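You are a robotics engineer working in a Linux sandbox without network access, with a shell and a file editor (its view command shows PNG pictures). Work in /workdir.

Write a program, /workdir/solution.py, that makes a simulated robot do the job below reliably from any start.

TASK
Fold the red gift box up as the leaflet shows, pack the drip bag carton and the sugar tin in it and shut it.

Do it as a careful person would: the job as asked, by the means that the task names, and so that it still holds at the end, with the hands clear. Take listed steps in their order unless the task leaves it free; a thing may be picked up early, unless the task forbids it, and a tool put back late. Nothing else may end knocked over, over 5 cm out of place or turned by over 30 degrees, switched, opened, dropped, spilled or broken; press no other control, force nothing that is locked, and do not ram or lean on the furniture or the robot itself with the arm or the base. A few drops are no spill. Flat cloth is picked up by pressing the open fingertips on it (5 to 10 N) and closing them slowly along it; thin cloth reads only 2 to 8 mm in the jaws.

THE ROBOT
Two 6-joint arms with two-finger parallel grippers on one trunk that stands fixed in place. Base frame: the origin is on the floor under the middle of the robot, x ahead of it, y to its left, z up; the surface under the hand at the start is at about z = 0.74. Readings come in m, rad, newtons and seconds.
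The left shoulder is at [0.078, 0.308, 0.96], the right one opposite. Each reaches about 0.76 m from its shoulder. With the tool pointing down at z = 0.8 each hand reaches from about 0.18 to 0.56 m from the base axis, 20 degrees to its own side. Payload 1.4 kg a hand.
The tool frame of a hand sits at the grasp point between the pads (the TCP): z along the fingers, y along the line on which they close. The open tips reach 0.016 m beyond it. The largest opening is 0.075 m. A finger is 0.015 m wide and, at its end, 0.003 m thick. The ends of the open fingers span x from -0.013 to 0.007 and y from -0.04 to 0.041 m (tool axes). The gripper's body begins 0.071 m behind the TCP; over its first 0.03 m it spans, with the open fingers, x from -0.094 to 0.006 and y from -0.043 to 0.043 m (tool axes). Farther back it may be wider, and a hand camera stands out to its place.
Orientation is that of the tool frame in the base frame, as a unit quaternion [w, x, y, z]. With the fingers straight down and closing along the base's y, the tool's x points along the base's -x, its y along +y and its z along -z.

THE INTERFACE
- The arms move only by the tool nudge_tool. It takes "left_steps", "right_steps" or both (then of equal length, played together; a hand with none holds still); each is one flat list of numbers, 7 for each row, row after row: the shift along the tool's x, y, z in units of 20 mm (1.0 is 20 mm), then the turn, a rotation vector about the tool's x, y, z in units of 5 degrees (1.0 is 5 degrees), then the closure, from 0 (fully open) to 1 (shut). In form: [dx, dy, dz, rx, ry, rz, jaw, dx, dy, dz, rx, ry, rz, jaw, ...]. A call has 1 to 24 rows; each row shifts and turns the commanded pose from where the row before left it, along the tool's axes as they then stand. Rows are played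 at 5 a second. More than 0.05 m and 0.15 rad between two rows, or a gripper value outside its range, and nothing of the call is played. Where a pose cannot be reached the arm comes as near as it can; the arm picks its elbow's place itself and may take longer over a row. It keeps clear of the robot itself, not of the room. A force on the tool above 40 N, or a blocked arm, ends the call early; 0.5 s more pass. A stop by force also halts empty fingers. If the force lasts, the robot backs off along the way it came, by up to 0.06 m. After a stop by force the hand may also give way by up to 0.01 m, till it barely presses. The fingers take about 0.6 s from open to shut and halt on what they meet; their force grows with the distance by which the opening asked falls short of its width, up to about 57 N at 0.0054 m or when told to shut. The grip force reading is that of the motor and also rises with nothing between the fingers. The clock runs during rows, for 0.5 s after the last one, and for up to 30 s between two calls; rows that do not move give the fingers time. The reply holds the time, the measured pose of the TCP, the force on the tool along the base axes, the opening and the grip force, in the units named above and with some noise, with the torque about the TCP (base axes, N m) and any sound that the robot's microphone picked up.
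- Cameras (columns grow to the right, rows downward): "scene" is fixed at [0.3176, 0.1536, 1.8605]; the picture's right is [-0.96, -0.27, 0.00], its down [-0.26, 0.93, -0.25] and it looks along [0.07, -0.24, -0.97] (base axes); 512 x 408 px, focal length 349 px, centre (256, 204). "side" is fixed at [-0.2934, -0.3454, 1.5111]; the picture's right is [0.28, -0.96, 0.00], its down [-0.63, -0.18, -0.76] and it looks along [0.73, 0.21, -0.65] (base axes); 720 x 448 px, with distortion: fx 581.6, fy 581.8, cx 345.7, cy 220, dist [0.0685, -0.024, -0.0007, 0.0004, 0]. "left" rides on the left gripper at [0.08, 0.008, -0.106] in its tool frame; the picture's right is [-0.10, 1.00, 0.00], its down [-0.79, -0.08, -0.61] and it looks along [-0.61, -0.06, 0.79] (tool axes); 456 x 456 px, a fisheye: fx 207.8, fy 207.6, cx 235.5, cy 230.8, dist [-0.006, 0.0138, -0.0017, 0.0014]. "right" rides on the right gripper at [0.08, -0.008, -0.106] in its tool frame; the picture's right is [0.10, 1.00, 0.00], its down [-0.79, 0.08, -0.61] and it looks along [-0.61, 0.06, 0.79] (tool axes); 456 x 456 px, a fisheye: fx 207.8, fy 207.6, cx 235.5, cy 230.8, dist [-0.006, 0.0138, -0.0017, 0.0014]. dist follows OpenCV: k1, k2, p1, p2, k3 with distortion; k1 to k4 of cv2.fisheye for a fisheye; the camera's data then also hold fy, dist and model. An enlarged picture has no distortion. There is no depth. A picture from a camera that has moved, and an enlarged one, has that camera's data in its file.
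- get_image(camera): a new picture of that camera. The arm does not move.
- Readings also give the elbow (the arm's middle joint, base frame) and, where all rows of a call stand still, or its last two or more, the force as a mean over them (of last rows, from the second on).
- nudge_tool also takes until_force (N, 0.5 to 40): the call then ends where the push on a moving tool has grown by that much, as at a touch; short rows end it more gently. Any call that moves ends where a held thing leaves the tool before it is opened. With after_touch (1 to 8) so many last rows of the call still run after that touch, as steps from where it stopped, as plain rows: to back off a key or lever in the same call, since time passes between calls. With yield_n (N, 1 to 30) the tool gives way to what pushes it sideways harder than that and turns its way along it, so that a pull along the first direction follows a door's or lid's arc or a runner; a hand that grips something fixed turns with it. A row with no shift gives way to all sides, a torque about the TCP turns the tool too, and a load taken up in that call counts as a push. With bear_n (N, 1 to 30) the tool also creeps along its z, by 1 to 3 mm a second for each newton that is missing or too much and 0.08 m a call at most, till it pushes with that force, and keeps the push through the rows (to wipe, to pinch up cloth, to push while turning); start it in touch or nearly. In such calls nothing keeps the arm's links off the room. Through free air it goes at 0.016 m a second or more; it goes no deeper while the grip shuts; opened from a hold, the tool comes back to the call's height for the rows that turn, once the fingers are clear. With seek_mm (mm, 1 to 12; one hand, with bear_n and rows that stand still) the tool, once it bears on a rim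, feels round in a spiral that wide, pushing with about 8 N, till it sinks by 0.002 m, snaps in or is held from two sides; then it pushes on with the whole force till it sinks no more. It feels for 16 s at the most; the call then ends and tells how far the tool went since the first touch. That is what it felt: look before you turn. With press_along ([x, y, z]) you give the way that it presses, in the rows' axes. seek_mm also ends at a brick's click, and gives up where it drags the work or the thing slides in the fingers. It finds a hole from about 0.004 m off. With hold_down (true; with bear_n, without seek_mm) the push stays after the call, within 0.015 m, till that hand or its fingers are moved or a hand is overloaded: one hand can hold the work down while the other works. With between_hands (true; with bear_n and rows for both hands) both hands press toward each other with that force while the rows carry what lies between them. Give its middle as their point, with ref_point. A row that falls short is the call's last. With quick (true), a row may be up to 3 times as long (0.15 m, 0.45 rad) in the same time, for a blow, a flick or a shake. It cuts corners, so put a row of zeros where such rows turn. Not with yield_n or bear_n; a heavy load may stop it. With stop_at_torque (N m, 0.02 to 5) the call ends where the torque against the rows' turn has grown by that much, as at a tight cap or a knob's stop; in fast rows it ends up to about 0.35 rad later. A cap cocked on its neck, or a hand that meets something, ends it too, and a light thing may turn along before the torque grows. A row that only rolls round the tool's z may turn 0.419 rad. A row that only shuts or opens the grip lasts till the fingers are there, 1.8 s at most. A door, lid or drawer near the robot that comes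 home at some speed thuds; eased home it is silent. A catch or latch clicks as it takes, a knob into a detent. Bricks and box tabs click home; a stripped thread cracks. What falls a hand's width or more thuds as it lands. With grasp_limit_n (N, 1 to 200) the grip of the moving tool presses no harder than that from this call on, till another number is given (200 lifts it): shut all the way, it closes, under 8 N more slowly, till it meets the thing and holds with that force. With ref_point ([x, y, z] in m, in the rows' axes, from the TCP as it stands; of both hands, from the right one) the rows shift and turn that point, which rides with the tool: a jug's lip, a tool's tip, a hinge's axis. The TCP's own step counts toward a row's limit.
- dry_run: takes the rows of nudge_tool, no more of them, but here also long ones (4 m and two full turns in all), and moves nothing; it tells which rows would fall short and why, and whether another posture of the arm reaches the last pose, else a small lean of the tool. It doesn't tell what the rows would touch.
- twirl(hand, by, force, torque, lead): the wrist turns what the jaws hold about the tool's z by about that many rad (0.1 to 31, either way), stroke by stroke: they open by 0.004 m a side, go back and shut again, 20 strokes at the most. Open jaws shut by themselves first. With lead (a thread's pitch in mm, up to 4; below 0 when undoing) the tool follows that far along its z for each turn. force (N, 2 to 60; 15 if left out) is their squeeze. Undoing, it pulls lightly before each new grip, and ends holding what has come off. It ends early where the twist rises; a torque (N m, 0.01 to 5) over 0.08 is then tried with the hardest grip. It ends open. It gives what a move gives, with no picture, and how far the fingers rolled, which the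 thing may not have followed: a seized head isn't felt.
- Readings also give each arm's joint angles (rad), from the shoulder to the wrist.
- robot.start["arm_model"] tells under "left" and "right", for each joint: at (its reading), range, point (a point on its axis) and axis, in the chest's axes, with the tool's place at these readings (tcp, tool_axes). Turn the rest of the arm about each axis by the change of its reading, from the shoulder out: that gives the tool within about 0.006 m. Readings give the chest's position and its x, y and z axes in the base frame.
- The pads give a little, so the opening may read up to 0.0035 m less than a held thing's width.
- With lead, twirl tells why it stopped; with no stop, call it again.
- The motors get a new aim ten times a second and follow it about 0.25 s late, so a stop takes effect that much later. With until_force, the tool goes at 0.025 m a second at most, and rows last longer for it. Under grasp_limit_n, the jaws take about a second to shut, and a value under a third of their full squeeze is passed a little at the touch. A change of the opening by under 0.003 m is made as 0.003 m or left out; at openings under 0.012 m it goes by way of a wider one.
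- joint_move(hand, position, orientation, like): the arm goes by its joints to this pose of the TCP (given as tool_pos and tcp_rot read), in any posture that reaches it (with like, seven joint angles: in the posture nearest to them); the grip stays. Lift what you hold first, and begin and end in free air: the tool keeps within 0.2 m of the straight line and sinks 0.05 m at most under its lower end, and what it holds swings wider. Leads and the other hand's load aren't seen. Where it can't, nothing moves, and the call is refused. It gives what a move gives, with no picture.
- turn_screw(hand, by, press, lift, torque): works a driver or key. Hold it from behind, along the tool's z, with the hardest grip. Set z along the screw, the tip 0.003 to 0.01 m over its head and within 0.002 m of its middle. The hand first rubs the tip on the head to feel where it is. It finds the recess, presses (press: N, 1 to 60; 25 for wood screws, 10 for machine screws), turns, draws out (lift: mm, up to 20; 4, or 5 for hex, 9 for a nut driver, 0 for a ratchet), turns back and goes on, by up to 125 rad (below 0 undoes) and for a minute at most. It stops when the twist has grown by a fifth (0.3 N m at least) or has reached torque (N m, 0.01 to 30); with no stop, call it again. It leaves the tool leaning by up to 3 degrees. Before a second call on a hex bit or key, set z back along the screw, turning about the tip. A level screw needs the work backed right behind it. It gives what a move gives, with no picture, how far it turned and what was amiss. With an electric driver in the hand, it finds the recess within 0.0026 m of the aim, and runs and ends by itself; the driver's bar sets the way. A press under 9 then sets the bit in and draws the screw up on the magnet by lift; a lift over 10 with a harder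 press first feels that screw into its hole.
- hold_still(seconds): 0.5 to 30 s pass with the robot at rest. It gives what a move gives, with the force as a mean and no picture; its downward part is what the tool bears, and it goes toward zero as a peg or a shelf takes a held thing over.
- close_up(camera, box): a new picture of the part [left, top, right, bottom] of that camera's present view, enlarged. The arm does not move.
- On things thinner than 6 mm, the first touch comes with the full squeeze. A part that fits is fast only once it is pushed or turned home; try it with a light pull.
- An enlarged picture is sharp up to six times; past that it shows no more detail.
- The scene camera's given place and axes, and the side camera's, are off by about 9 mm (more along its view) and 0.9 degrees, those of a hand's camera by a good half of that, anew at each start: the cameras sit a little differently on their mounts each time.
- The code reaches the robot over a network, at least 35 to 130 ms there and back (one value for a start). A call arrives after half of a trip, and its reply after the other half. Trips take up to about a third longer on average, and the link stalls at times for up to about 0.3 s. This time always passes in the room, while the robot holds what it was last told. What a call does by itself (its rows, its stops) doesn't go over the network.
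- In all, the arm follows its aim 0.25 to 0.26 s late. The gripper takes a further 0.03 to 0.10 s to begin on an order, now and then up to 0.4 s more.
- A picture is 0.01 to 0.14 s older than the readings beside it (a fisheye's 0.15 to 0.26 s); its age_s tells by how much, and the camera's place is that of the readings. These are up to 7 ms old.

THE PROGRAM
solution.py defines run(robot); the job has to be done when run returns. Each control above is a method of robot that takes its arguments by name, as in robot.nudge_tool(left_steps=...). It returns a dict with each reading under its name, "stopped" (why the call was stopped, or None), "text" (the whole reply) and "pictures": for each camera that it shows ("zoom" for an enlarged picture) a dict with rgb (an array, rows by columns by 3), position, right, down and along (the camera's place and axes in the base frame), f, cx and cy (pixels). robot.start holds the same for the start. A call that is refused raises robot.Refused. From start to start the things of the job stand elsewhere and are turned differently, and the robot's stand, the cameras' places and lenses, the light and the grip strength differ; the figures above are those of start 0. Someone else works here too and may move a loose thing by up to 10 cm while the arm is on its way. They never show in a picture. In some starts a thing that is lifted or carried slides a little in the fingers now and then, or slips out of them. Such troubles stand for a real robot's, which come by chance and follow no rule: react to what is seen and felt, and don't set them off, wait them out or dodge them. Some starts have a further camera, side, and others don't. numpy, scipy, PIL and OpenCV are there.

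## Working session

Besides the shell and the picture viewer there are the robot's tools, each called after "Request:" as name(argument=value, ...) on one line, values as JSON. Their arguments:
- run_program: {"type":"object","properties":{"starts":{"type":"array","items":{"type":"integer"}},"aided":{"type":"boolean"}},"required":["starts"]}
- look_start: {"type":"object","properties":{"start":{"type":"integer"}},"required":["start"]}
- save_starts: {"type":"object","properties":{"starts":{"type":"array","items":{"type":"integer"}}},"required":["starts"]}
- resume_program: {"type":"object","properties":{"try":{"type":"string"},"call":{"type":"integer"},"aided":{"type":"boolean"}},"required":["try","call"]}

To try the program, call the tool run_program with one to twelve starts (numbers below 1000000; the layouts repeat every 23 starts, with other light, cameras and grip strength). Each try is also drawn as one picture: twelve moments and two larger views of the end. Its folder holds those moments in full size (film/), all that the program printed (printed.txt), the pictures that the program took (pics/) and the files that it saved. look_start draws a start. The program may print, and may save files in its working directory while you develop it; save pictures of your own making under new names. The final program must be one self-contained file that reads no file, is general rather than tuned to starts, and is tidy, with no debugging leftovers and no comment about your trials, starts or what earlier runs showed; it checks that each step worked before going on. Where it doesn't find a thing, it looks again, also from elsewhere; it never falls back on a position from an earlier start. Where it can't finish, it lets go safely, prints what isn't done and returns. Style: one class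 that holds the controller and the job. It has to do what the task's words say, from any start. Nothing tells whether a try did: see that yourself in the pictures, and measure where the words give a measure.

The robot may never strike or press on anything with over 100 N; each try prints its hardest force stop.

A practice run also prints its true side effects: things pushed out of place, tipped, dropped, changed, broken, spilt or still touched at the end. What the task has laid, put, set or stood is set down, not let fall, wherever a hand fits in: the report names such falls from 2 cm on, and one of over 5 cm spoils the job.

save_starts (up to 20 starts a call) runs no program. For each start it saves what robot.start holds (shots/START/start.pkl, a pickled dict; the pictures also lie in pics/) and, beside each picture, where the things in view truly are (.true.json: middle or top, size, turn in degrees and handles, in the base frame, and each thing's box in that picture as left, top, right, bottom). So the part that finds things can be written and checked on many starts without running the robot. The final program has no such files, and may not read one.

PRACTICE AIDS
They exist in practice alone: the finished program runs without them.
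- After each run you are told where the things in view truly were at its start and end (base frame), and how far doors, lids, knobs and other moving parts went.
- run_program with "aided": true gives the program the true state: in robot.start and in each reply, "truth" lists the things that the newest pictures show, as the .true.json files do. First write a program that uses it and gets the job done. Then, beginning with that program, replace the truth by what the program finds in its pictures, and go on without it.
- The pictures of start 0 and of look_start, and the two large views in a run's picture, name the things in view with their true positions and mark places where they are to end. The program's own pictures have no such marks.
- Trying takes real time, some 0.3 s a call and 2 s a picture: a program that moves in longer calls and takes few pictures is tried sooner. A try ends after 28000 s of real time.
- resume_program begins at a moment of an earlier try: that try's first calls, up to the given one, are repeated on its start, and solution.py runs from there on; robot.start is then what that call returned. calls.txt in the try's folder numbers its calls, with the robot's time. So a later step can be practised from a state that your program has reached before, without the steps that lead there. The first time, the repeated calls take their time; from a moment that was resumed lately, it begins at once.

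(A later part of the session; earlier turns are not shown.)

Request:
run_program(starts=[241,242,243,244,245,246,247,248,249,250,251,252])

```text
start 241: the program ran to its end; ended at 1622 s after 636 calls; force stops 0; side effects: none; picture: runs/125_start241/film.png
truly, at the start (base frame, m): red gift box middle [0.494, 0.01, 0.739], turned 45.0 degrees; drip bag carton middle [0.363, 0.36, 0.746], turned 77.0 degrees; red gift box inside top [0.491, 0.013, 0.74], turned 45.0 degrees; sugar tin middle [0.417, -0.281, 0.746], turned -50.0 degrees; red gift box tuck flap middle [0.323, 0.183, 0.739], turned to -0.0 degrees (shut 90.0, open 0.0); red gift box left inner wall middle [0.36, -0.122, 0.739], turned to 0.0 degrees (shut 90.0, open 0.0); red gift box left wall top middle [0.383, -0.099, 0.739], turned to 0.0 degrees (shut 90.0, open 0.0); red gift box lid middle [0.378, 0.128, 0.739], turned to -0.0 degrees (shut 90.0, open 0.0); red gift box left outer wall middle [0.407, -0.076, 0.739], turned to -0.0 degrees (shut 90.0, open 0.0); red gift box left back ear middle [0.356, -0.011, 0.739], turned to 0.0 degrees (shut 90.0, open 0.0); red gift box right lid wing middle [0.451, 0.201, 0.739], turned to 0.0 degrees (shut 90.0, open 0.0); red gift box left lid wing middle [0.304, 0.055, 0.739], turned to 0.0 degrees (shut 90.0, open 0.0); red gift box left front ear middle [0.471, -0.128, 0.739], turned to -0.0 degrees (shut 90.0, open 0.0); red gift box back wall middle [0.435, 0.07, 0.739], turned to -0.0 degrees (shut 90.0, open 0.0); red gift box right back ear middle [0.517, 0.149, 0.739], turned to 0.0 degrees (shut 90.0, open 0.0); red gift box front wall middle [0.553, -0.049, 0.739], turned to 0.0 degrees (shut 90.0, open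 0.0)
truly, at the end (base frame, m): red gift box middle [0.408, 0.001, 0.739], turned -90.0 degrees; drip bag carton middle [0.404, -0.003, 0.749], turned -90.0 degrees; red gift box inside top [0.412, 0.001, 0.74], turned -90.0 degrees; sugar tin middle [0.407, 0.003, 0.767], turned 90.0 degrees; red gift box left wall top middle [0.408, 0.091, 0.798], turned to 93.6 degrees (shut 90.0, open 0.0); red gift box right wall top middle [0.408, -0.09, 0.798], turned to 92.7 degrees (shut 90.0, open 0.0); red gift box left front ear middle [0.377, 0.091, 0.767], turned to 89.5 degrees (shut 90.0, open 0.0); red gift box left outer wall middle [0.408, 0.094, 0.769], turned to 89.5 degrees (shut 90.0, open 0.0); red gift box right front ear middle [0.377, -0.089, 0.767], turned to 89.5 degrees (shut 90.0, open 0.0); red gift box right outer wall middle [0.408, -0.093, 0.769], turned to 89.5 degrees (shut 90.0, open 0.0); red gift box left inner wall middle [0.408, 0.087, 0.769], turned to 85.6 degrees (shut 90.0, open 0.0); red gift box left lid wing middle [0.409, 0.082, 0.774], turned to 93.2 degrees (shut 90.0, open 0.0); red gift box left back ear middle [0.438, 0.091, 0.767], turned to 89.5 degrees (shut 90.0, open 0.0); red gift box right inner wall middle [0.408, -0.086, 0.769], turned to 86.6 degrees (shut 90.0, open 0.0); red gift box right lid wing middle [0.409, -0.08, 0.774], turned to 93.5 degrees (shut 90.0, open 0.0); red gift box right back ear middle [0.438, -0.089, 0.767], turned to 89.5 degrees (shut 90.0, open 0.0)
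truly, parts that move: red gift box tuck flap turns from 90 (shut) to 0 (open) degrees: -0 at the start, -5 to 122.1 on the way, 88.1 at the end; red gift box left inner wall turns from 90 (shut) to 0 (open) degrees: 0 at the start, 0 to 104.6 on the way, 85.6 at the end; red gift box left wall top turns from 90 (shut) to 0 (open) degrees: 0 at the start, 0 to 98.2 on the way, 93.6 at the end; red gift box lid turns from 90 (shut) to 0 (open) degrees: -0 at the start, -64.7 to 91.4 on the way, 91.4 at the end; red gift box left outer wall turns from 90 (shut) to 0 (open) degrees: -0 at the start, -0.4 to 90.4 on the way, 89.5 at the end; red gift box left back ear turns from 90 (shut) to 0 (open) degrees: 0 at the start, -72.4 to 154.1 on the way, 89.5 at the end; red gift box right lid wing turns from 90 (shut) to 0 (open) degrees: 0 at the start, 0 to 159.9 on the way, 93.5 at the end; red gift box left lid wing turns from 90 (shut) to 0 (open) degrees: 0 at the start, -1.4 to 159 on the way, 93.2 at the end
The box is folded, packed and shut.

start 242: the program ran to its end; ended at 1578 s after 622 calls; force stops 0; side effects: none; picture: runs/125_start242/film.png
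truly, at the start (base frame, m): red gift box middle [0.455, -0.039, 0.747], turned -60.0 degrees; drip bag carton middle [0.406, 0.241, 0.755], turned 102.0 degrees; red gift box inside top [0.459, -0.037, 0.749], turned -60.0 degrees; sugar tin middle [0.349, -0.364, 0.755], turned 79.0 degrees; red gift box left inner wall middle [0.36, 0.123, 0.747], turned to 0.0 degrees (shut 90.0, open 0.0); red gift box left wall top middle [0.376, 0.095, 0.747], turned to 0.0 degrees (shut 90.0, open 0.0); red gift box right front ear middle [0.442, -0.179, 0.747], turned to -0.0 degrees (shut 90.0, open 0.0); red gift box left outer wall middle [0.393, 0.067, 0.747], turned to -0.0 degrees (shut 90.0, open 0.0); red gift box left front ear middle [0.327, 0.017, 0.747], turned to -0.0 degrees (shut 90.0, open 0.0); red gift box front wall middle [0.384, -0.081, 0.747], turned to 0.0 degrees (shut 90.0, open 0.0); red gift box left back ear middle [0.469, 0.1, 0.747], turned to 0.0 degrees (shut 90.0, open 0.0); red gift box right outer wall middle [0.518, -0.145, 0.747], turned to -0.0 degrees (shut 90.0, open 0.0); red gift box right wall top middle [0.534, -0.174, 0.747], turned to 0.0 degrees (shut 90.0, open 0.0); red gift box right inner wall middle [0.551, -0.201, 0.747], turned to 0.0 degrees (shut 90.0, open 0.0); red gift box left lid wing middle [0.546, 0.134, 0.747], turned to 0.0 degrees (shut 90.0, open 0.0); red gift box back wall middle [0.528, 0.003, 0.747], turned to -0.0 degrees (shut 90.0, open 0.0)
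truly, at the end (base frame, m): red gift box middle [0.411, 0.002, 0.747], turned -89.0 degrees; drip bag carton middle [0.412, 0.006, 0.758], turned 92.0 degrees; red gift box inside top [0.415, 0.002, 0.749], turned -89.0 degrees; sugar tin middle [0.411, 0.001, 0.776], turned 91.0 degrees; red gift box right wall top middle [0.413, -0.089, 0.806], turned to 93.6 degrees (shut 90.0, open 0.0); red gift box left wall top middle [0.41, 0.092, 0.806], turned to 93.6 degrees (shut 90.0, open 0.0); red gift box right front ear middle [0.382, -0.089, 0.776], turned to 89.5 degrees (shut 90.0, open 0.0); red gift box right outer wall middle [0.413, -0.092, 0.777], turned to 89.5 degrees (shut 90.0, open 0.0); red gift box right inner wall middle [0.413, -0.085, 0.777], turned to 85.7 degrees (shut 90.0, open 0.0); red gift box left front ear middle [0.379, 0.091, 0.776], turned to 89.5 degrees (shut 90.0, open 0.0); red gift box left outer wall middle [0.41, 0.095, 0.777], turned to 89.5 degrees (shut 90.0, open 0.0); red gift box right lid wing middle [0.414, -0.079, 0.783], turned to 94.2 degrees (shut 90.0, open 0.0); red gift box right back ear middle [0.443, -0.088, 0.775], turned to 89.5 degrees (shut 90.0, open 0.0); red gift box left inner wall middle [0.41, 0.088, 0.777], turned to 85.7 degrees (shut 90.0, open 0.0); red gift box left lid wing middle [0.411, 0.083, 0.783], turned to 92.1 degrees (shut 90.0, open 0.0); red gift box left back ear middle [0.439, 0.092, 0.775], turned to 89.5 degrees (shut 90.0, open 0.0)
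truly, parts that move: red gift box left inner wall turns from 90 (shut) to 0 (open) degrees: 0 at the start, 0 to 106.4 on the way, 85.7 at the end; red gift box left wall top turns from 90 (shut) to 0 (open) degrees: 0 at the start, 0 to 98.7 on the way, 93.6 at the end; red gift box right front ear turns from 90 (shut) to 0 (open) degrees: -0 at the start, -28.7 to 160.9 on the way, 89.5 at the end; red gift box left outer wall turns from 90 (shut) to 0 (open) degrees: -0 at the start, -0.3 to 90.4 on the way, 89.5 at the end; red gift box left front ear turns from 90 (shut) to 0 (open) degrees: -0 at the start, -28.7 to 153.3 on the way, 89.5 at the end; red gift box front wall turns from 90 (shut) to 0 (open) degrees: 0 at the start, 0 to 147.2 on the way, 89.2 at the end; red gift box left back ear turns from 90 (shut) to 0 (open) degrees: 0 at the start, -74.6 to 153.1 on the way, 89.5 at the end; red gift box right outer wall turns from 90 (shut) to 0 (open) degrees: -0 at the start, -0.2 to 90.4 on the way, 89.5 at the end
The box is folded, packed and shut.

start 243: the program ran to its end; ended at 1567 s after 631 calls; force stops 0; side effects: none; picture: runs/125_start243/film.png
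truly, at the start (base frame, m): red gift box middle [0.446, -0.037, 0.742], turned -130.0 degrees; drip bag carton middle [0.416, 0.281, 0.749], turned 88.0 degrees; red gift box inside top [0.449, -0.04, 0.743], turned -130.0 degrees; sugar tin middle [0.42, -0.396, 0.749], turned 155.0 degrees; red gift box front wall middle [0.382, 0.017, 0.742], turned to 0.0 degrees (shut 90.0, open 0.0); red gift box right front ear middle [0.31, -0.071, 0.742], turned to -0.0 degrees (shut 90.0, open 0.0); red gift box left front ear middle [0.457, 0.103, 0.742], turned to -0.0 degrees (shut 90.0, open 0.0); red gift box right outer wall middle [0.366, -0.131, 0.742], turned to -0.0 degrees (shut 90.0, open 0.0); red gift box right wall top middle [0.345, -0.156, 0.742], turned to 0.0 degrees (shut 90.0, open 0.0); red gift box left outer wall middle [0.525, 0.057, 0.742], turned to -0.0 degrees (shut 90.0, open 0.0); red gift box right inner wall middle [0.324, -0.181, 0.742], turned to 0.0 degrees (shut 90.0, open 0.0); red gift box left wall top middle [0.546, 0.082, 0.742], turned to 0.0 degrees (shut 90.0, open 0.0); red gift box back wall middle [0.509, -0.091, 0.742], turned to -0.0 degrees (shut 90.0, open 0.0); red gift box left inner wall middle [0.567, 0.106, 0.742], turned to 0.0 degrees (shut 90.0, open 0.0); red gift box right back ear middle [0.435, -0.177, 0.742], turned to 0.0 degrees (shut 90.0, open 0.0); leaflet middle [0.715, -0.455, 0.873], turned -100.0 degrees
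truly, at the end (base frame, m): red gift box middle [0.414, -0.005, 0.742], turned -90.0 degrees; drip bag carton middle [0.413, -0.011, 0.752], turned 91.0 degrees; red gift box inside top [0.418, -0.005, 0.743], turned -90.0 degrees; sugar tin middle [0.412, -0.005, 0.77], turned -90.0 degrees; red gift box right wall top middle [0.414, -0.096, 0.801], turned to 93.6 degrees (shut 90.0, open 0.0); red gift box right front ear middle [0.383, -0.095, 0.77], turned to 89.5 degrees (shut 90.0, open 0.0); red gift box right outer wall middle [0.414, -0.099, 0.772], turned to 89.5 degrees (shut 90.0, open 0.0); red gift box left wall top middle [0.414, 0.085, 0.801], turned to 93.6 degrees (shut 90.0, open 0.0); red gift box right inner wall middle [0.414, -0.092, 0.772], turned to 85.7 degrees (shut 90.0, open 0.0); red gift box right lid wing middle [0.414, -0.086, 0.777], turned to 92.9 degrees (shut 90.0, open 0.0); red gift box right back ear middle [0.443, -0.095, 0.77], turned to 89.5 degrees (shut 90.0, open 0.0); red gift box left front ear middle [0.383, 0.085, 0.77], turned to 89.5 degrees (shut 90.0, open 0.0); red gift box left outer wall middle [0.414, 0.088, 0.772], turned to 89.5 degrees (shut 90.0, open 0.0); red gift box left inner wall middle [0.414, 0.081, 0.772], turned to 85.7 degrees (shut 90.0, open 0.0); red gift box left lid wing middle [0.414, 0.076, 0.777], turned to 91.7 degrees (shut 90.0, open 0.0); leaflet middle [0.715, -0.455, 0.873], turned -100.0 degrees
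truly, parts that move: red gift box front wall turns from 90 (shut) to 0 (open) degrees: 0 at the start, 0 to 146.9 on the way, 89.2 at the end; red gift box right front ear turns from 90 (shut) to 0 (open) degrees: -0 at the start, -27.9 to 156.9 on the way, 89.5 at the end; red gift box left front ear turns from 90 (shut) to 0 (open) degrees: -0 at the start, -27.9 to 155.1 on the way, 89.5 at the end; red gift box right outer wall turns from 90 (shut) to 0 (open) degrees: -0 at the start, -0.4 to 90.4 on the way, 89.5 at the end; red gift box right wall top turns from 90 (shut) to 0 (open) degrees: 0 at the start, 0 to 98.2 on the way, 93.6 at the end; red gift box left outer wall turns from 90 (shut) to 0 (open) degrees: -0 at the start, -0.3 to 90.4 on the way, 89.5 at the end; red gift box right inner wall turns from 90 (shut) to 0 (open) degrees: 0 at the start, 0 to 105.9 on the way, 85.7 at the end; red gift box left wall top turns from 90 (shut) to 0 (open) degrees: 0 at the start, 0 to 98.6 on the way, 93.6 at the end
The box is folded, packed and shut.

start 244: the program ran to its end; ended at 1672 s after 653 calls; force stops 0; side effects: none; picture: runs/125_start244/film.png
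truly, at the start (base frame, m): red gift box middle [0.492, -0.134, 0.741], turned -117.0 degrees; drip bag carton middle [0.565, 0.169, 0.749], turned 153.0 degrees; red gift box inside top [0.495, -0.136, 0.743], turned -117.0 degrees; sugar tin middle [0.391, -0.475, 0.749], turned -38.0 degrees; red gift box right front ear middle [0.367, -0.198, 0.741], turned to -0.0 degrees (shut 90.0, open 0.0); red gift box right wall top middle [0.42, -0.273, 0.741], turned to 0.0 degrees (shut 90.0, open 0.0); red gift box right inner wall middle [0.406, -0.302, 0.741], turned to 0.0 degrees (shut 90.0, open 0.0); red gift box right outer wall middle [0.435, -0.244, 0.741], turned to -0.0 degrees (shut 90.0, open 0.0); red gift box front wall middle [0.417, -0.096, 0.741], turned to 0.0 degrees (shut 90.0, open 0.0); red gift box right back ear middle [0.513, -0.273, 0.741], turned to 0.0 degrees (shut 90.0, open 0.0); red gift box back wall middle [0.566, -0.173, 0.741], turned to -0.0 degrees (shut 90.0, open 0.0); red gift box left front ear middle [0.47, 0.004, 0.741], turned to -0.0 degrees (shut 90.0, open 0.0); red gift box right lid wing middle [0.592, -0.302, 0.741], turned to 0.0 degrees (shut 90.0, open 0.0); red gift box left outer wall middle [0.548, -0.025, 0.741], turned to -0.0 degrees (shut 90.0, open 0.0); red gift box lid middle [0.639, -0.21, 0.741], turned to -0.0 degrees (shut 90.0, open 0.0); red gift box left back ear middle [0.617, -0.071, 0.741], turned to 0.0 degrees (shut 90.0, open 0.0)
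truly, at the end (base frame, m): red gift box middle [0.434, -0.001, 0.741], turned -91.0 degrees; drip bag carton middle [0.432, 0.001, 0.752], turned 89.0 degrees; red gift box inside top [0.438, -0.001, 0.743], turned -91.0 degrees; sugar tin middle [0.433, -0.006, 0.77], turned 90.0 degrees; red gift box right wall top middle [0.432, -0.091, 0.8], turned to 93.6 degrees (shut 90.0, open 0.0); red gift box left wall top middle [0.435, 0.089, 0.8], turned to 93.6 degrees (shut 90.0, open 0.0); red gift box right front ear middle [0.402, -0.091, 0.77], turned to 89.5 degrees (shut 90.0, open 0.0); red gift box right outer wall middle [0.432, -0.095, 0.771], turned to 89.5 degrees (shut 90.0, open 0.0); red gift box left front ear middle [0.404, 0.089, 0.77], turned to 89.5 degrees (shut 90.0, open 0.0); red gift box right inner wall middle [0.433, -0.088, 0.771], turned to 85.7 degrees (shut 90.0, open 0.0); red gift box right lid wing middle [0.433, -0.082, 0.776], turned to 92.1 degrees (shut 90.0, open 0.0); red gift box left outer wall middle [0.435, 0.092, 0.771], turned to 89.5 degrees (shut 90.0, open 0.0); red gift box right back ear middle [0.462, -0.092, 0.769], turned to 89.5 degrees (shut 90.0, open 0.0); red gift box left inner wall middle [0.435, 0.085, 0.771], turned to 85.7 degrees (shut 90.0, open 0.0); red gift box left lid wing middle [0.435, 0.08, 0.776], turned to 91.7 degrees (shut 90.0, open 0.0); red gift box left back ear middle [0.464, 0.089, 0.769], turned to 89.5 degrees (shut 90.0, open 0.0)
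truly, parts that move: red gift box right front ear turns from 90 (shut) to 0 (open) degrees: -0 at the start, -31 to 156.8 on the way, 89.5 at the end; red gift box right wall top turns from 90 (shut) to 0 (open) degrees: 0 at the start, -0.1 to 98.3 on the way, 93.6 at the end; red gift box right inner wall turns from 90 (shut) to 0 (open) degrees: 0 at the start, 0 to 107.9 on the way, 85.7 at the end; red gift box right outer wall turns from 90 (shut) to 0 (open) degrees: -0 at the start, -0.1 to 90.4 on the way, 89.5 at the end; red gift box front wall turns from 90 (shut) to 0 (open) degrees: 0 at the start, -0.2 to 147.7 on the way, 89.2 at the end; red gift box right back ear turns from 90 (shut) to 0 (open) degrees: 0 at the start, -75.7 to 154.5 on the way, 89.5 at the end; red gift box back wall turns from 90 (shut) to 0 (open) degrees: -0 at the start, -0.2 to 160.2 on the way, 91.2 at the end; red gift box left front ear turns from 90 (shut) to 0 (open) degrees: -0 at the start, -31 to 156.2 on the way, 89.5 at the end
The box is folded, packed and shut.

start 245: the program ran to its end; ended at 1644 s after 638 calls; force stops 0; side effects: none; picture: runs/125_start245/film.png
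truly, at the start (base frame, m): red gift box middle [0.315, -0.066, 0.74], turned -125.0 degrees; drip bag carton middle [0.386, 0.316, 0.748], turned 177.0 degrees; red gift box inside top [0.318, -0.068, 0.742], turned -125.0 degrees; sugar tin middle [0.406, -0.397, 0.748], turned -25.0 degrees; red gift box left front ear middle [0.314, 0.075, 0.74], turned to -0.0 degrees (shut 90.0, open 0.0); red gift box front wall middle [0.247, -0.017, 0.74], turned to 0.0 degrees (shut 90.0, open 0.0); red gift box left outer wall middle [0.386, 0.035, 0.74], turned to -0.0 degrees (shut 90.0, open 0.0); red gift box left wall top middle [0.405, 0.061, 0.74], turned to 0.0 degrees (shut 90.0, open 0.0); red gift box left inner wall middle [0.424, 0.088, 0.74], turned to 0.0 degrees (shut 90.0, open 0.0); red gift box right front ear middle [0.182, -0.111, 0.74], turned to -0.0 degrees (shut 90.0, open 0.0); red gift box left back ear middle [0.448, -0.021, 0.74], turned to 0.0 degrees (shut 90.0, open 0.0); red gift box back wall middle [0.383, -0.114, 0.74], turned to -0.0 degrees (shut 90.0, open 0.0); red gift box right outer wall middle [0.244, -0.166, 0.74], turned to -0.0 degrees (shut 90.0, open 0.0); red gift box right wall top middle [0.225, -0.193, 0.74], turned to 0.0 degrees (shut 90.0, open 0.0); red gift box right back ear middle [0.316, -0.206, 0.74], turned to 0.0 degrees (shut 90.0, open 0.0); red gift box left lid wing middle [0.51, -0.077, 0.74], turned to 0.0 degrees (shut 90.0, open 0.0)
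truly, at the end (base frame, m): red gift box middle [0.408, -0.005, 0.74], turned -91.0 degrees; drip bag carton middle [0.404, -0.01, 0.751], turned 89.0 degrees; red gift box inside top [0.412, -0.005, 0.742], turned -91.0 degrees; sugar tin middle [0.408, -0.001, 0.769], turned 89.0 degrees; leaflet middle [0.671, -0.386, 0.872], turned -107.0 degrees; red gift box right wall top middle [0.406, -0.095, 0.799], turned to 93.6 degrees (shut 90.0, open 0.0); red gift box left wall top middle [0.41, 0.085, 0.799], turned to 93.6 degrees (shut 90.0, open 0.0); red gift box right front ear middle [0.375, -0.095, 0.769], turned to 89.5 degrees (shut 90.0, open 0.0); red gift box right outer wall middle [0.406, -0.099, 0.77], turned to 89.5 degrees (shut 90.0, open 0.0); red gift box right inner wall middle [0.406, -0.092, 0.77], turned to 85.7 degrees (shut 90.0, open 0.0); red gift box left front ear middle [0.379, 0.085, 0.769], turned to 89.5 degrees (shut 90.0, open 0.0); red gift box left outer wall middle [0.41, 0.088, 0.77], turned to 89.5 degrees (shut 90.0, open 0.0); red gift box right lid wing middle [0.407, -0.086, 0.776], turned to 94.4 degrees (shut 90.0, open 0.0); red gift box right back ear middle [0.436, -0.096, 0.768], turned to 89.5 degrees (shut 90.0, open 0.0); red gift box left inner wall middle [0.409, 0.081, 0.77], turned to 85.7 degrees (shut 90.0, open 0.0); red gift box left lid wing middle [0.41, 0.075, 0.776], turned to 93.4 degrees (shut 90.0, open 0.0)
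truly, parts that move: red gift box left front ear turns from 90 (shut) to 0 (open) degrees: -0 at the start, -27.9 to 153.6 on the way, 89.5 at the end; red gift box front wall turns from 90 (shut) to 0 (open) degrees: 0 at the start, 0 to 146.9 on the way, 89.2 at the end; red gift box left outer wall turns from 90 (shut) to 0 (open) degrees: -0 at the start, -0.2 to 90.4 on the way, 89.5 at the end; red gift box left wall top turns from 90 (shut) to 0 (open) degrees: 0 at the start, 0 to 98.7 on the way, 93.6 at the end; red gift box left inner wall turns from 90 (shut) to 0 (open) degrees: 0 at the start, 0 to 105.4 on the way, 85.7 at the end; red gift box right front ear turns from 90 (shut) to 0 (open) degrees: -0 at the start, -27.9 to 160 on the way, 89.5 at the end; red gift box left back ear turns from 90 (shut) to 0 (open) degrees: 0 at the start, -75.6 to 155 on the way, 89.5 at the end; red gift box back wall turns from 90 (shut) to 0 (open) degrees: -0 at the start, -0.2 to 160.2 on the way, 91.2 at the end
The box is folded, packed and shut.

start 246: the program ran to its end; ended at 1604 s after 638 calls; force stops 0; side effects: none; picture: runs/125_start246/film.png
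truly, at the start (base frame, m): red gift box middle [0.468, 0.072, 0.741], turned -87.0 degrees; drip bag carton middle [0.386, 0.417, 0.748], turned -130.0 degrees; red gift box inside top [0.472, 0.072, 0.742], turned -87.0 degrees; sugar tin middle [0.488, -0.264, 0.748], turned 111.0 degrees; red gift box left front ear middle [0.38, 0.18, 0.741], turned to -0.0 degrees (shut 90.0, open 0.0); red gift box left outer wall middle [0.461, 0.194, 0.741], turned to -0.0 degrees (shut 90.0, open 0.0); red gift box left wall top middle [0.459, 0.227, 0.741], turned to 0.0 degrees (shut 90.0, open 0.0); red gift box front wall middle [0.385, 0.067, 0.741], turned to 0.0 degrees (shut 90.0, open 0.0); red gift box left inner wall middle [0.458, 0.259, 0.741], turned to 0.0 degrees (shut 90.0, open 0.0); red gift box left back ear middle [0.544, 0.19, 0.741], turned to 0.0 degrees (shut 90.0, open 0.0); red gift box back wall middle [0.552, 0.076, 0.741], turned to -0.0 degrees (shut 90.0, open 0.0); red gift box right front ear middle [0.392, -0.047, 0.741], turned to -0.0 degrees (shut 90.0, open 0.0); red gift box right outer wall middle [0.475, -0.051, 0.741], turned to -0.0 degrees (shut 90.0, open 0.0); red gift box left lid wing middle [0.628, 0.184, 0.741], turned to 0.0 degrees (shut 90.0, open 0.0); red gift box right wall top middle [0.477, -0.084, 0.741], turned to 0.0 degrees (shut 90.0, open 0.0); red gift box lid middle [0.633, 0.081, 0.741], turned to -0.0 degrees (shut 90.0, open 0.0)
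truly, at the end (base frame, m): red gift box middle [0.396, -0.004, 0.741], turned -87.0 degrees; drip bag carton middle [0.391, -0.004, 0.751], turned 92.0 degrees; red gift box inside top [0.4, -0.003, 0.742], turned -87.0 degrees; sugar tin middle [0.395, -0.001, 0.769], turned -89.0 degrees; red gift box right wall top middle [0.4, -0.094, 0.8], turned to 93.0 degrees (shut 90.0, open 0.0); red gift box left wall top middle [0.391, 0.087, 0.8], turned to 93.3 degrees (shut 90.0, open 0.0); red gift box right front ear middle [0.369, -0.095, 0.769], turned to 89.5 degrees (shut 90.0, open 0.0); red gift box right outer wall middle [0.4, -0.097, 0.77], turned to 89.5 degrees (shut 90.0, open 0.0); red gift box right inner wall middle [0.4, -0.09, 0.77], turned to 86.3 degrees (shut 90.0, open 0.0); red gift box left outer wall middle [0.391, 0.09, 0.77], turned to 89.5 degrees (shut 90.0, open 0.0); red gift box left front ear middle [0.361, 0.085, 0.769], turned to 89.5 degrees (shut 90.0, open 0.0); red gift box right lid wing middle [0.4, -0.082, 0.776], turned to 98.3 degrees (shut 90.0, open 0.0); red gift box right back ear middle [0.43, -0.092, 0.768], turned to 89.5 degrees (shut 90.0, open 0.0); red gift box left inner wall middle [0.391, 0.083, 0.77], turned to 86.0 degrees (shut 90.0, open 0.0); red gift box left lid wing middle [0.393, 0.078, 0.776], turned to 91.5 degrees (shut 90.0, open 0.0); red gift box left back ear middle [0.421, 0.088, 0.768], turned to 89.5 degrees (shut 90.0, open 0.0)
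truly, parts that move: red gift box left front ear turns from 90 (shut) to 0 (open) degrees: -0 at the start, -41.9 to 158.8 on the way, 89.5 at the end; red gift box left outer wall turns from 90 (shut) to 0 (open) degrees: -0 at the start, -0.1 to 90.4 on the way, 89.5 at the end; red gift box left wall top turns from 90 (shut) to 0 (open) degrees: 0 at the start, 0 to 98.3 on the way, 93.3 at the end; red gift box front wall turns from 90 (shut) to 0 (open) degrees: 0 at the start, 0 to 150.3 on the way, 89.3 at the end; red gift box left inner wall turns from 90 (shut) to 0 (open) degrees: 0 at the start, 0 to 104.8 on the way, 86 at the end; red gift box left back ear turns from 90 (shut) to 0 (open) degrees: 0 at the start, -76.8 to 155.4 on the way, 89.5 at the end; red gift box back wall turns from 90 (shut) to 0 (open) degrees: -0 at the start, -0.2 to 160.5 on the way, 91.1 at the end; red gift box right front ear turns from 90 (shut) to 0 (open) degrees: -0 at the start, -41.9 to 160 on the way, 89.5 at the end
The box is folded, packed and shut.

start 247: the program ran to its end; ended at 1648 s after 645 calls; force stops 0; side effects: none; picture: runs/125_start247/film.png
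truly, at the start (base frame, m): red gift box middle [0.453, 0.034, 0.737], turned -119.0 degrees; drip bag carton middle [0.445, 0.295, 0.744], turned -78.0 degrees; red gift box inside top [0.457, 0.032, 0.738], turned -119.0 degrees; sugar tin middle [0.56, -0.33, 0.744], turned 86.0 degrees; red gift box front wall middle [0.38, 0.074, 0.737], turned to 0.0 degrees (shut 90.0, open 0.0); red gift box left front ear middle [0.435, 0.173, 0.737], turned to -0.0 degrees (shut 90.0, open 0.0); red gift box right front ear middle [0.327, -0.027, 0.737], turned to -0.0 degrees (shut 90.0, open 0.0); red gift box left outer wall middle [0.512, 0.142, 0.737], turned to -0.0 degrees (shut 90.0, open 0.0); red gift box right outer wall middle [0.395, -0.074, 0.737], turned to -0.0 degrees (shut 90.0, open 0.0); red gift box left wall top middle [0.528, 0.171, 0.737], turned to 0.0 degrees (shut 90.0, open 0.0); red gift box right wall top middle [0.379, -0.103, 0.737], turned to 0.0 degrees (shut 90.0, open 0.0); red gift box left inner wall middle [0.543, 0.199, 0.737], turned to 0.0 degrees (shut 90.0, open 0.0); red gift box back wall middle [0.527, -0.006, 0.737], turned to -0.0 degrees (shut 90.0, open 0.0); red gift box right inner wall middle [0.363, -0.132, 0.737], turned to 0.0 degrees (shut 90.0, open 0.0); red gift box left back ear middle [0.58, 0.094, 0.737], turned to 0.0 degrees (shut 90.0, open 0.0); red gift box right back ear middle [0.471, -0.105, 0.737], turned to 0.0 degrees (shut 90.0, open 0.0)
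truly, at the end (base frame, m): red gift box middle [0.398, -0.013, 0.737], turned -90.0 degrees; drip bag carton middle [0.399, -0.012, 0.747], turned -90.0 degrees; red gift box inside top [0.402, -0.013, 0.738], turned -90.0 degrees; sugar tin middle [0.394, -0.009, 0.765], turned -90.0 degrees; red gift box right wall top middle [0.398, -0.103, 0.796], turned to 93.3 degrees (shut 90.0, open 0.0); red gift box right front ear middle [0.367, -0.103, 0.765], turned to 89.5 degrees (shut 90.0, open 0.0); red gift box right outer wall middle [0.398, -0.106, 0.766], turned to 89.5 degrees (shut 90.0, open 0.0); red gift box right inner wall middle [0.398, -0.099, 0.766], turned to 86.0 degrees (shut 90.0, open 0.0); red gift box left wall top middle [0.398, 0.078, 0.796], turned to 93.6 degrees (shut 90.0, open 0.0); red gift box right lid wing middle [0.398, -0.093, 0.772], turned to 94.8 degrees (shut 90.0, open 0.0); red gift box right back ear middle [0.427, -0.103, 0.764], turned to 89.5 degrees (shut 90.0, open 0.0); red gift box left front ear middle [0.368, 0.078, 0.765], turned to 89.5 degrees (shut 90.0, open 0.0); red gift box left outer wall middle [0.398, 0.081, 0.766], turned to 89.5 degrees (shut 90.0, open 0.0); red gift box left inner wall middle [0.398, 0.074, 0.766], turned to 85.7 degrees (shut 90.0, open 0.0); red gift box left lid wing middle [0.399, 0.069, 0.772], turned to 92.0 degrees (shut 90.0, open 0.0); red gift box left back ear middle [0.428, 0.077, 0.764], turned to 89.5 degrees (shut 90.0, open 0.0)
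truly, parts that move: red gift box front wall turns from 90 (shut) to 0 (open) degrees: 0 at the start, 0 to 150.3 on the way, 89.2 at the end; red gift box left front ear turns from 90 (shut) to 0 (open) degrees: -0 at the start, -42 to 151.1 on the way, 89.5 at the end; red gift box right front ear turns from 90 (shut) to 0 (open) degrees: -0 at the start, -42 to 158.9 on the way, 89.5 at the end; red gift box left outer wall turns from 90 (shut) to 0 (open) degrees: -0 at the start, -0.1 to 90.4 on the way, 89.5 at the end; red gift box right outer wall turns from 90 (shut) to 0 (open) degrees: -0 at the start, -0.2 to 90.4 on the way, 89.5 at the end; red gift box left wall top turns from 90 (shut) to 0 (open) degrees: 0 at the start, -0.1 to 98.5 on the way, 93.6 at the end; red gift box right wall top turns from 90 (shut) to 0 (open) degrees: 0 at the start, 0 to 98.2 on the way, 93.3 at the end; red gift box left inner wall turns from 90 (shut) to 0 (open) degrees: 0 at the start, 0 to 105.7 on the way, 85.7 at the end
The box is folded, packed and shut.

start 248: the program ran to its end; ended at 1619 s after 661 calls; force stops 0; side effects: none; picture: runs/125_start248/film.png
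truly, at the start (base frame, m): red gift box middle [0.377, 0.013, 0.737], turned -37.0 degrees; drip bag carton middle [0.378, 0.374, 0.745], turned 43.0 degrees; red gift box inside top [0.379, 0.017, 0.739], turned -37.0 degrees; sugar tin middle [0.557, -0.22, 0.745], turned 47.0 degrees; red gift box left back ear middle [0.337, 0.148, 0.737], turned to 0.0 degrees (shut 90.0, open 0.0); red gift box left wall top middle [0.253, 0.108, 0.737], turned to -0.0 degrees (shut 90.0, open 0.0); red gift box left outer wall middle [0.279, 0.088, 0.737], turned to -0.0 degrees (shut 90.0, open 0.0); red gift box left inner wall middle [0.228, 0.128, 0.737], turned to 0.0 degrees (shut 90.0, open 0.0); red gift box left lid wing middle [0.395, 0.208, 0.737], turned to 0.0 degrees (shut 90.0, open 0.0); red gift box left front ear middle [0.237, 0.017, 0.737], turned to -0.0 degrees (shut 90.0, open 0.0); red gift box back wall middle [0.428, 0.08, 0.737], turned to -0.0 degrees (shut 90.0, open 0.0); red gift box lid middle [0.477, 0.145, 0.737], turned to -0.0 degrees (shut 90.0, open 0.0); red gift box front wall middle [0.326, -0.053, 0.737], turned to 0.0 degrees (shut 90.0, open 0.0); red gift box tuck flap middle [0.525, 0.207, 0.737], turned to -0.0 degrees (shut 90.0, open 0.0); red gift box right back ear middle [0.517, 0.01, 0.737], turned to 0.0 degrees (shut 90.0, open 0.0); red gift box right lid wing middle [0.56, 0.082, 0.737], turned to 0.0 degrees (shut 90.0, open 0.0)
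truly, at the end (base frame, m): red gift box middle [0.397, 0.0, 0.737], turned -90.0 degrees; drip bag carton middle [0.394, -0.003, 0.748], turned -90.0 degrees; red gift box inside top [0.401, 0.0, 0.739], turned -90.0 degrees; sugar tin middle [0.397, 0.001, 0.766], turned 90.0 degrees; red gift box left wall top middle [0.397, 0.091, 0.796], turned to 93.6 degrees (shut 90.0, open 0.0); red gift box right wall top middle [0.396, -0.09, 0.796], turned to 92.8 degrees (shut 90.0, open 0.0); red gift box left front ear middle [0.366, 0.091, 0.766], turned to 89.5 degrees (shut 90.0, open 0.0); red gift box left outer wall middle [0.397, 0.094, 0.767], turned to 89.5 degrees (shut 90.0, open 0.0); red gift box right front ear middle [0.366, -0.09, 0.766], turned to 89.5 degrees (shut 90.0, open 0.0); red gift box right outer wall middle [0.396, -0.093, 0.767], turned to 89.5 degrees (shut 90.0, open 0.0); red gift box left inner wall middle [0.397, 0.087, 0.767], turned to 85.7 degrees (shut 90.0, open 0.0); red gift box left lid wing middle [0.398, 0.081, 0.772], turned to 94.5 degrees (shut 90.0, open 0.0); red gift box right inner wall middle [0.396, -0.086, 0.767], turned to 86.5 degrees (shut 90.0, open 0.0); red gift box left back ear middle [0.427, 0.09, 0.765], turned to 89.5 degrees (shut 90.0, open 0.0); red gift box right lid wing middle [0.397, -0.081, 0.772], turned to 91.1 degrees (shut 90.0, open 0.0); red gift box right back ear middle [0.426, -0.09, 0.765], turned to 89.5 degrees (shut 90.0, open 0.0)
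truly, parts that move: red gift box left back ear turns from 90 (shut) to 0 (open) degrees: 0 at the start, -75.9 to 154.9 on the way, 89.5 at the end; red gift box left wall top turns from 90 (shut) to 0 (open) degrees: -0 at the start, -0 to 98 on the way, 93.6 at the end; red gift box left outer wall turns from 90 (shut) to 0 (open) degrees: -0 at the start, -0.1 to 90.4 on the way, 89.5 at the end; red gift box left inner wall turns from 90 (shut) to 0 (open) degrees: 0 at the start, 0 to 106.3 on the way, 85.7 at the end; red gift box left lid wing turns from 90 (shut) to 0 (open) degrees: 0 at the start, -0.3 to 161.5 on the way, 94.5 at the end; red gift box left front ear turns from 90 (shut) to 0 (open) degrees: -0 at the start, -33.6 to 153 on the way, 89.5 at the end; red gift box back wall turns from 90 (shut) to 0 (open) degrees: -0 at the start, -0.1 to 160.2 on the way, 91.2 at the end; red gift box lid turns from 90 (shut) to 0 (open) degrees: -0 at the start, -64 to 91.4 on the way, 91.4 at the end
putting the drip bag carton aside: the drip bag carton has moved
The box is folded, packed and shut.

start 249: the program ran to its end; ended at 1604 s after 637 calls; force stops 0; side effects: none; picture: runs/125_start249/film.png
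truly, at the start (base frame, m): red gift box middle [0.477, -0.127, 0.748], turned -102.0 degrees; drip bag carton middle [0.622, 0.164, 0.756], turned 149.0 degrees; red gift box inside top [0.481, -0.128, 0.75], turned -102.0 degrees; sugar tin middle [0.4, -0.504, 0.756], turned 148.0 degrees; red gift box right inner wall middle [0.437, -0.311, 0.748], turned to 0.0 degrees (shut 90.0, open 0.0); red gift box right wall top middle [0.444, -0.279, 0.748], turned to 0.0 degrees (shut 90.0, open 0.0); red gift box right front ear middle [0.373, -0.221, 0.748], turned to -0.0 degrees (shut 90.0, open 0.0); red gift box right outer wall middle [0.451, -0.247, 0.748], turned to -0.0 degrees (shut 90.0, open 0.0)
truly, at the end (base frame, m): red gift box middle [0.42, -0.002, 0.748], turned -91.0 degrees; drip bag carton middle [0.421, -0.002, 0.759], turned 89.0 degrees; red gift box inside top [0.424, -0.002, 0.75], turned -91.0 degrees; sugar tin middle [0.42, -0.001, 0.777], turned -91.0 degrees; red gift box right wall top middle [0.418, -0.092, 0.807], turned to 93.6 degrees (shut 90.0, open 0.0); red gift box left wall top middle [0.421, 0.089, 0.807], turned to 93.6 degrees (shut 90.0, open 0.0); red gift box right front ear middle [0.388, -0.091, 0.777], turned to 89.5 degrees (shut 90.0, open 0.0); red gift box right outer wall middle [0.418, -0.095, 0.778], turned to 89.5 degrees (shut 90.0, open 0.0); red gift box left front ear middle [0.391, 0.089, 0.777], turned to 89.5 degrees (shut 90.0, open 0.0); red gift box right inner wall middle [0.418, -0.088, 0.778], turned to 85.7 degrees (shut 90.0, open 0.0); red gift box right lid wing middle [0.419, -0.083, 0.783], turned to 91.9 degrees (shut 90.0, open 0.0); red gift box left outer wall middle [0.421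, 0.092, 0.778], turned to 89.5 degrees (shut 90.0, open 0.0); red gift box right back ear middle [0.448, -0.092, 0.776], turned to 89.5 degrees (shut 90.0, open 0.0); red gift box left inner wall middle [0.421, 0.085, 0.778], turned to 85.7 degrees (shut 90.0, open 0.0); red gift box left lid wing middle [0.422, 0.08, 0.783], turned to 91.9 degrees (shut 90.0, open 0.0); red gift box left back ear middle [0.451, 0.088, 0.776], turned to 89.5 degrees (shut 90.0, open 0.0)
truly, parts that move: red gift box right inner wall turns from 90 (shut) to 0 (open) degrees: 0 at the start, 0 to 109.5 on the way, 85.7 at the end; red gift box right wall top turns from 90 (shut) to 0 (open) degrees: 0 at the start, -1.5 to 98.2 on the way, 93.6 at the end; red gift box right front ear turns from 90 (shut) to 0 (open) degrees: -0 at the start, -26.9 to 159.6 on the way, 89.5 at the end; red gift box right outer wall turns from 90 (shut) to 0 (open) degrees: -0 at the start, -0.1 to 90.4 on the way, 89.5 at the end; red gift box right back ear turns from 90 (shut) to 0 (open) degrees: 0 at the start, -75.8 to 154.2 on the way, 89.5 at the end; red gift box front wall turns from 90 (shut) to 0 (open) degrees: 0 at the start, 0 to 146 on the way, 89.2 at the end; red gift box left front ear turns from 90 (shut) to 0 (open) degrees: -0 at the start, -26.9 to 151.6 on the way, 89.5 at the end; red gift box left inner wall turns from 90 (shut) to 0 (open) degrees: 0 at the start, 0 to 107.5 on the way, 85.7 at the end
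The box is folded, packed and shut.

start 250: the program ran to its end; ended at 1718 s after 672 calls; force stops 0; side effects: none; picture: runs/125_start250/film.png
truly, at the start (base frame, m): red gift box middle [0.402, -0.038, 0.738], turned -139.0 degrees; drip bag carton middle [0.358, 0.25, 0.746], turned 63.0 degrees; red gift box inside top [0.405, -0.041, 0.74], turned -139.0 degrees; sugar tin middle [0.383, -0.338, 0.746], turned 166.0 degrees; red gift box right back ear middle [0.371, -0.174, 0.738], turned to 0.0 degrees (shut 90.0, open 0.0); red gift box front wall middle [0.348, 0.025, 0.738], turned to 0.0 degrees (shut 90.0, open 0.0); red gift box right outer wall middle [0.31, -0.119, 0.738], turned to -0.0 degrees (shut 90.0, open 0.0); red gift box right wall top middle [0.285, -0.14, 0.738], turned to 0.0 degrees (shut 90.0, open 0.0); red gift box right lid wing middle [0.433, -0.231, 0.738], turned to 0.0 degrees (shut 90.0, open 0.0); red gift box right inner wall middle [0.261, -0.161, 0.738], turned to 0.0 degrees (shut 90.0, open 0.0); red gift box left front ear middle [0.434, 0.099, 0.738], turned to -0.0 degrees (shut 90.0, open 0.0); red gift box back wall middle [0.457, -0.101, 0.738], turned to -0.0 degrees (shut 90.0, open 0.0); red gift box right front ear middle [0.263, -0.051, 0.738], turned to -0.0 degrees (shut 90.0, open 0.0); red gift box lid middle [0.511, -0.163, 0.738], turned to -0.0 degrees (shut 90.0, open 0.0); red gift box left outer wall middle [0.495, 0.043, 0.738], turned to -0.0 degrees (shut 90.0, open 0.0); red gift box left wall top middle [0.52, 0.065, 0.738], turned to 0.0 degrees (shut 90.0, open 0.0)
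truly, at the end (base frame, m): red gift box middle [0.401, 0.003, 0.738], turned -89.0 degrees; drip bag carton middle [0.4, 0.001, 0.749], turned -89.0 degrees; red gift box inside top [0.405, 0.003, 0.74], turned -89.0 degrees; sugar tin middle [0.399, 0.006, 0.767], turned -89.0 degrees; red gift box right wall top middle [0.403, -0.087, 0.797], turned to 93.6 degrees (shut 90.0, open 0.0); red gift box left wall top middle [0.4, 0.094, 0.797], turned to 92.7 degrees (shut 90.0, open 0.0); red gift box right front ear middle [0.372, -0.087, 0.767], turned to 89.5 degrees (shut 90.0, open 0.0); red gift box right outer wall middle [0.403, -0.09, 0.768], turned to 89.5 degrees (shut 90.0, open 0.0); red gift box left front ear middle [0.369, 0.093, 0.767], turned to 89.5 degrees (shut 90.0, open 0.0); red gift box right inner wall middle [0.403, -0.083, 0.768], turned to 85.7 degrees (shut 90.0, open 0.0); red gift box left outer wall middle [0.4, 0.097, 0.768], turned to 89.5 degrees (shut 90.0, open 0.0); red gift box right lid wing middle [0.403, -0.078, 0.774], turned to 91.6 degrees (shut 90.0, open 0.0); red gift box right back ear middle [0.432, -0.086, 0.766], turned to 89.5 degrees (shut 90.0, open 0.0); red gift box left inner wall middle [0.4, 0.09, 0.768], turned to 86.6 degrees (shut 90.0, open 0.0); red gift box left lid wing middle [0.401, 0.085, 0.774], turned to 92.0 degrees (shut 90.0, open 0.0); red gift box left back ear middle [0.43, 0.094, 0.766], turned to 89.5 degrees (shut 90.0, open 0.0)
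truly, parts that move: red gift box right back ear turns from 90 (shut) to 0 (open) degrees: 0 at the start, -74.4 to 152.8 on the way, 89.5 at the end; red gift box front wall turns from 90 (shut) to 0 (open) degrees: 0 at the start, 0 to 149.9 on the way, 89.2 at the end; red gift box right outer wall turns from 90 (shut) to 0 (open) degrees: -0 at the start, -0 to 90.4 on the way, 89.5 at the end; red gift box right wall top turns from 90 (shut) to 0 (open) degrees: 0 at the start, -1.5 to 98.1 on the way, 93.6 at the end; red gift box right lid wing turns from 90 (shut) to 0 (open) degrees: 0 at the start, 0 to 156.4 on the way, 91.6 at the end; red gift box right inner wall turns from 90 (shut) to 0 (open) degrees: 0 at the start, 0 to 107.4 on the way, 85.7 at the end; red gift box left front ear turns from 90 (shut) to 0 (open) degrees: -0 at the start, -40.1 to 156.2 on the way, 89.5 at the end; red gift box back wall turns from 90 (shut) to 0 (open) degrees: -0 at the start, -0.1 to 159.8 on the way, 91.2 at the end
The box is folded, packed and shut.

start 251: the program ran to its end; ended at 1650 s after 645 calls; force stops 0; side effects: none; picture: runs/125_start251/film.png
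truly, at the start (base frame, m): red gift box middle [0.458, -0.028, 0.74], turned -107.0 degrees; drip bag carton middle [0.478, 0.31, 0.747], turned 95.0 degrees; red gift box inside top [0.462, -0.029, 0.741], turned -107.0 degrees; sugar tin middle [0.367, -0.343, 0.747], turned -140.0 degrees; red gift box left front ear middle [0.413, 0.105, 0.74], turned to -0.0 degrees (shut 90.0, open 0.0); red gift box right front ear middle [0.346, -0.112, 0.74], turned to -0.0 degrees (shut 90.0, open 0.0); red gift box front wall middle [0.379, -0.003, 0.74], turned to 0.0 degrees (shut 90.0, open 0.0); red gift box right wall top middle [0.412, -0.176, 0.74], turned to 0.0 degrees (shut 90.0, open 0.0); red gift box right outer wall middle [0.422, -0.145, 0.74], turned to -0.0 degrees (shut 90.0, open 0.0); red gift box right inner wall middle [0.403, -0.207, 0.74], turned to 0.0 degrees (shut 90.0, open 0.0); red gift box left outer wall middle [0.495, 0.09, 0.74], turned to -0.0 degrees (shut 90.0, open 0.0); red gift box left wall top middle [0.504, 0.121, 0.74], turned to 0.0 degrees (shut 90.0, open 0.0); red gift box left inner wall middle [0.514, 0.152, 0.74], turned to 0.0 degrees (shut 90.0, open 0.0); red gift box right back ear middle [0.503, -0.16, 0.74], turned to 0.0 degrees (shut 90.0, open 0.0); red gift box left back ear middle [0.57, 0.057, 0.74], turned to 0.0 degrees (shut 90.0, open 0.0); red gift box back wall middle [0.538, -0.052, 0.74], turned to -0.0 degrees (shut 90.0, open 0.0)
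truly, at the end (base frame, m): red gift box middle [0.419, -0.007, 0.74], turned -87.0 degrees; drip bag carton middle [0.414, -0.01, 0.75], turned 94.0 degrees; red gift box inside top [0.423, -0.006, 0.741], turned -87.0 degrees; sugar tin middle [0.42, -0.006, 0.768], turned -84.0 degrees; red gift box right wall top middle [0.424, -0.097, 0.799], turned to 93.6 degrees (shut 90.0, open 0.0); red gift box left wall top middle [0.414, 0.084, 0.799], turned to 93.6 degrees (shut 90.0, open 0.0); red gift box right front ear middle [0.393, -0.098, 0.768], turned to 89.5 degrees (shut 90.0, open 0.0); red gift box right outer wall middle [0.424, -0.1, 0.77], turned to 89.5 degrees (shut 90.0, open 0.0); red gift box left front ear middle [0.383, 0.082, 0.768], turned to 89.5 degrees (shut 90.0, open 0.0); red gift box left outer wall middle [0.414, 0.087, 0.77], turned to 89.5 degrees (shut 90.0, open 0.0); red gift box right inner wall middle [0.424, -0.093, 0.769], turned to 85.7 degrees (shut 90.0, open 0.0); red gift box right lid wing middle [0.424, -0.088, 0.775], turned to 91.5 degrees (shut 90.0, open 0.0); red gift box left inner wall middle [0.414, 0.08, 0.769], turned to 85.7 degrees (shut 90.0, open 0.0); red gift box right back ear middle [0.454, -0.095, 0.767], turned to 89.5 degrees (shut 90.0, open 0.0); red gift box left lid wing middle [0.415, 0.074, 0.775], turned to 93.7 degrees (shut 90.0, open 0.0); red gift box left back ear middle [0.444, 0.085, 0.767], turned to 89.5 degrees (shut 90.0, open 0.0)
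truly, parts that move: red gift box left front ear turns from 90 (shut) to 0 (open) degrees: -0 at the start, -27.1 to 158.4 on the way, 89.5 at the end; red gift box right front ear turns from 90 (shut) to 0 (open) degrees: -0 at the start, -27.1 to 156.1 on the way, 89.5 at the end; red gift box front wall turns from 90 (shut) to 0 (open) degrees: 0 at the start, 0 to 146.1 on the way, 89.2 at the end; red gift box right wall top turns from 90 (shut) to 0 (open) degrees: 0 at the start, 0 to 98.6 on the way, 93.6 at the end; red gift box right outer wall turns from 90 (shut) to 0 (open) degrees: -0 at the start, -0 to 90.4 on the way, 89.5 at the end; red gift box right inner wall turns from 90 (shut) to 0 (open) degrees: 0 at the start, 0 to 107.3 on the way, 85.7 at the end; red gift box left outer wall turns from 90 (shut) to 0 (open) degrees: -0 at the start, -0.2 to 90.4 on the way, 89.5 at the end; red gift box left wall top turns from 90 (shut) to 0 (open) degrees: 0 at the start, 0 to 98.2 on the way, 93.6 at the end
The box is folded, packed and shut.

start 252: the program ran to its end; ended at 1696 s after 666 calls; force stops 0; side effects: none; picture: runs/125_start252/film.png
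truly, at the start (base frame, m): red gift box middle [0.458, 0.075, 0.737], turned -86.0 degrees; drip bag carton middle [0.508, 0.422, 0.744], turned -132.0 degrees; red gift box inside top [0.462, 0.076, 0.738], turned -86.0 degrees; sugar tin middle [0.518, -0.292, 0.744], turned 41.0 degrees; red gift box left front ear middle [0.369, 0.184, 0.737], turned to -0.0 degrees (shut 90.0, open 0.0); red gift box left wall top middle [0.449, 0.231, 0.737], turned to 0.0 degrees (shut 90.0, open 0.0); red gift box left outer wall middle [0.451, 0.198, 0.737], turned to -0.0 degrees (shut 90.0, open 0.0); red gift box left inner wall middle [0.447, 0.263, 0.737], turned to 0.0 degrees (shut 90.0, open 0.0); red gift box front wall middle [0.375, 0.07, 0.737], turned to 0.0 degrees (shut 90.0, open 0.0); red gift box right front ear middle [0.383, -0.043, 0.737], turned to -0.0 degrees (shut 90.0, open 0.0); red gift box left back ear middle [0.533, 0.194, 0.737], turned to 0.0 degrees (shut 90.0, open 0.0); red gift box right wall top middle [0.468, -0.08, 0.737], turned to 0.0 degrees (shut 90.0, open 0.0); red gift box right inner wall middle [0.47, -0.112, 0.737], turned to 0.0 degrees (shut 90.0, open 0.0); red gift box right outer wall middle [0.466, -0.047, 0.737], turned to -0.0 degrees (shut 90.0, open 0.0); red gift box back wall middle [0.542, 0.081, 0.737], turned to -0.0 degrees (shut 90.0, open 0.0); red gift box right back ear middle [0.547, -0.033, 0.737], turned to 0.0 degrees (shut 90.0, open 0.0)
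truly, at the end (base frame, m): red gift box middle [0.414, -0.007, 0.737], turned -84.0 degrees; drip bag carton middle [0.413, -0.013, 0.747], turned 95.0 degrees; red gift box inside top [0.418, -0.007, 0.738], turned -84.0 degrees; sugar tin middle [0.417, -0.006, 0.765], turned 97.0 degrees; red gift box right wall top middle [0.423, -0.097, 0.796], turned to 93.6 degrees (shut 90.0, open 0.0); red gift box left wall top middle [0.405, 0.083, 0.796], turned to 93.6 degrees (shut 90.0, open 0.0); red gift box right front ear middle [0.393, -0.1, 0.765], turned to 89.5 degrees (shut 90.0, open 0.0); red gift box right outer wall middle [0.423, -0.1, 0.767], turned to 89.5 degrees (shut 90.0, open 0.0); red gift box left outer wall middle [0.405, 0.086, 0.767], turned to 89.5 degrees (shut 90.0, open 0.0); red gift box left front ear middle [0.375, 0.08, 0.765], turned to 89.5 degrees (shut 90.0, open 0.0); red gift box right inner wall middle [0.423, -0.093, 0.767], turned to 85.7 degrees (shut 90.0, open 0.0); red gift box left inner wall middle [0.406, 0.079, 0.767], turned to 85.7 degrees (shut 90.0, open 0.0); red gift box right lid wing middle [0.423, -0.087, 0.772], turned to 92.8 degrees (shut 90.0, open 0.0); red gift box left lid wing middle [0.407, 0.073, 0.772], turned to 94.1 degrees (shut 90.0, open 0.0); red gift box left back ear middle [0.435, 0.086, 0.765], turned to 89.5 degrees (shut 90.0, open 0.0); red gift box right back ear middle [0.453, -0.094, 0.765], turned to 89.5 degrees (shut 90.0, open 0.0)
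truly, parts that move: red gift box left front ear turns from 90 (shut) to 0 (open) degrees: -0 at the start, -28 to 156.2 on the way, 89.5 at the end; red gift box left wall top turns from 90 (shut) to 0 (open) degrees: 0 at the start, 0 to 98.4 on the way, 93.6 at the end; red gift box left outer wall turns from 90 (shut) to 0 (open) degrees: -0 at the start, -0.3 to 90.4 on the way, 89.5 at the end; red gift box left inner wall turns from 90 (shut) to 0 (open) degrees: 0 at the start, 0 to 106.7 on the way, 85.7 at the end; red gift box front wall turns from 90 (shut) to 0 (open) degrees: 0 at the start, 0 to 147 on the way, 89.2 at the end; red gift box right front ear turns from 90 (shut) to 0 (open) degrees: -0 at the start, -28 to 158.1 on the way, 89.5 at the end; red gift box left back ear turns from 90 (shut) to 0 (open) degrees: 0 at the start, -74.9 to 151.6 on the way, 89.5 at the end; red gift box right wall top turns from 90 (shut) to 0 (open) degrees: 0 at the start, -0.1 to 98.3 on the way, 93.6 at the end
The box is folded, packed and shut.
```

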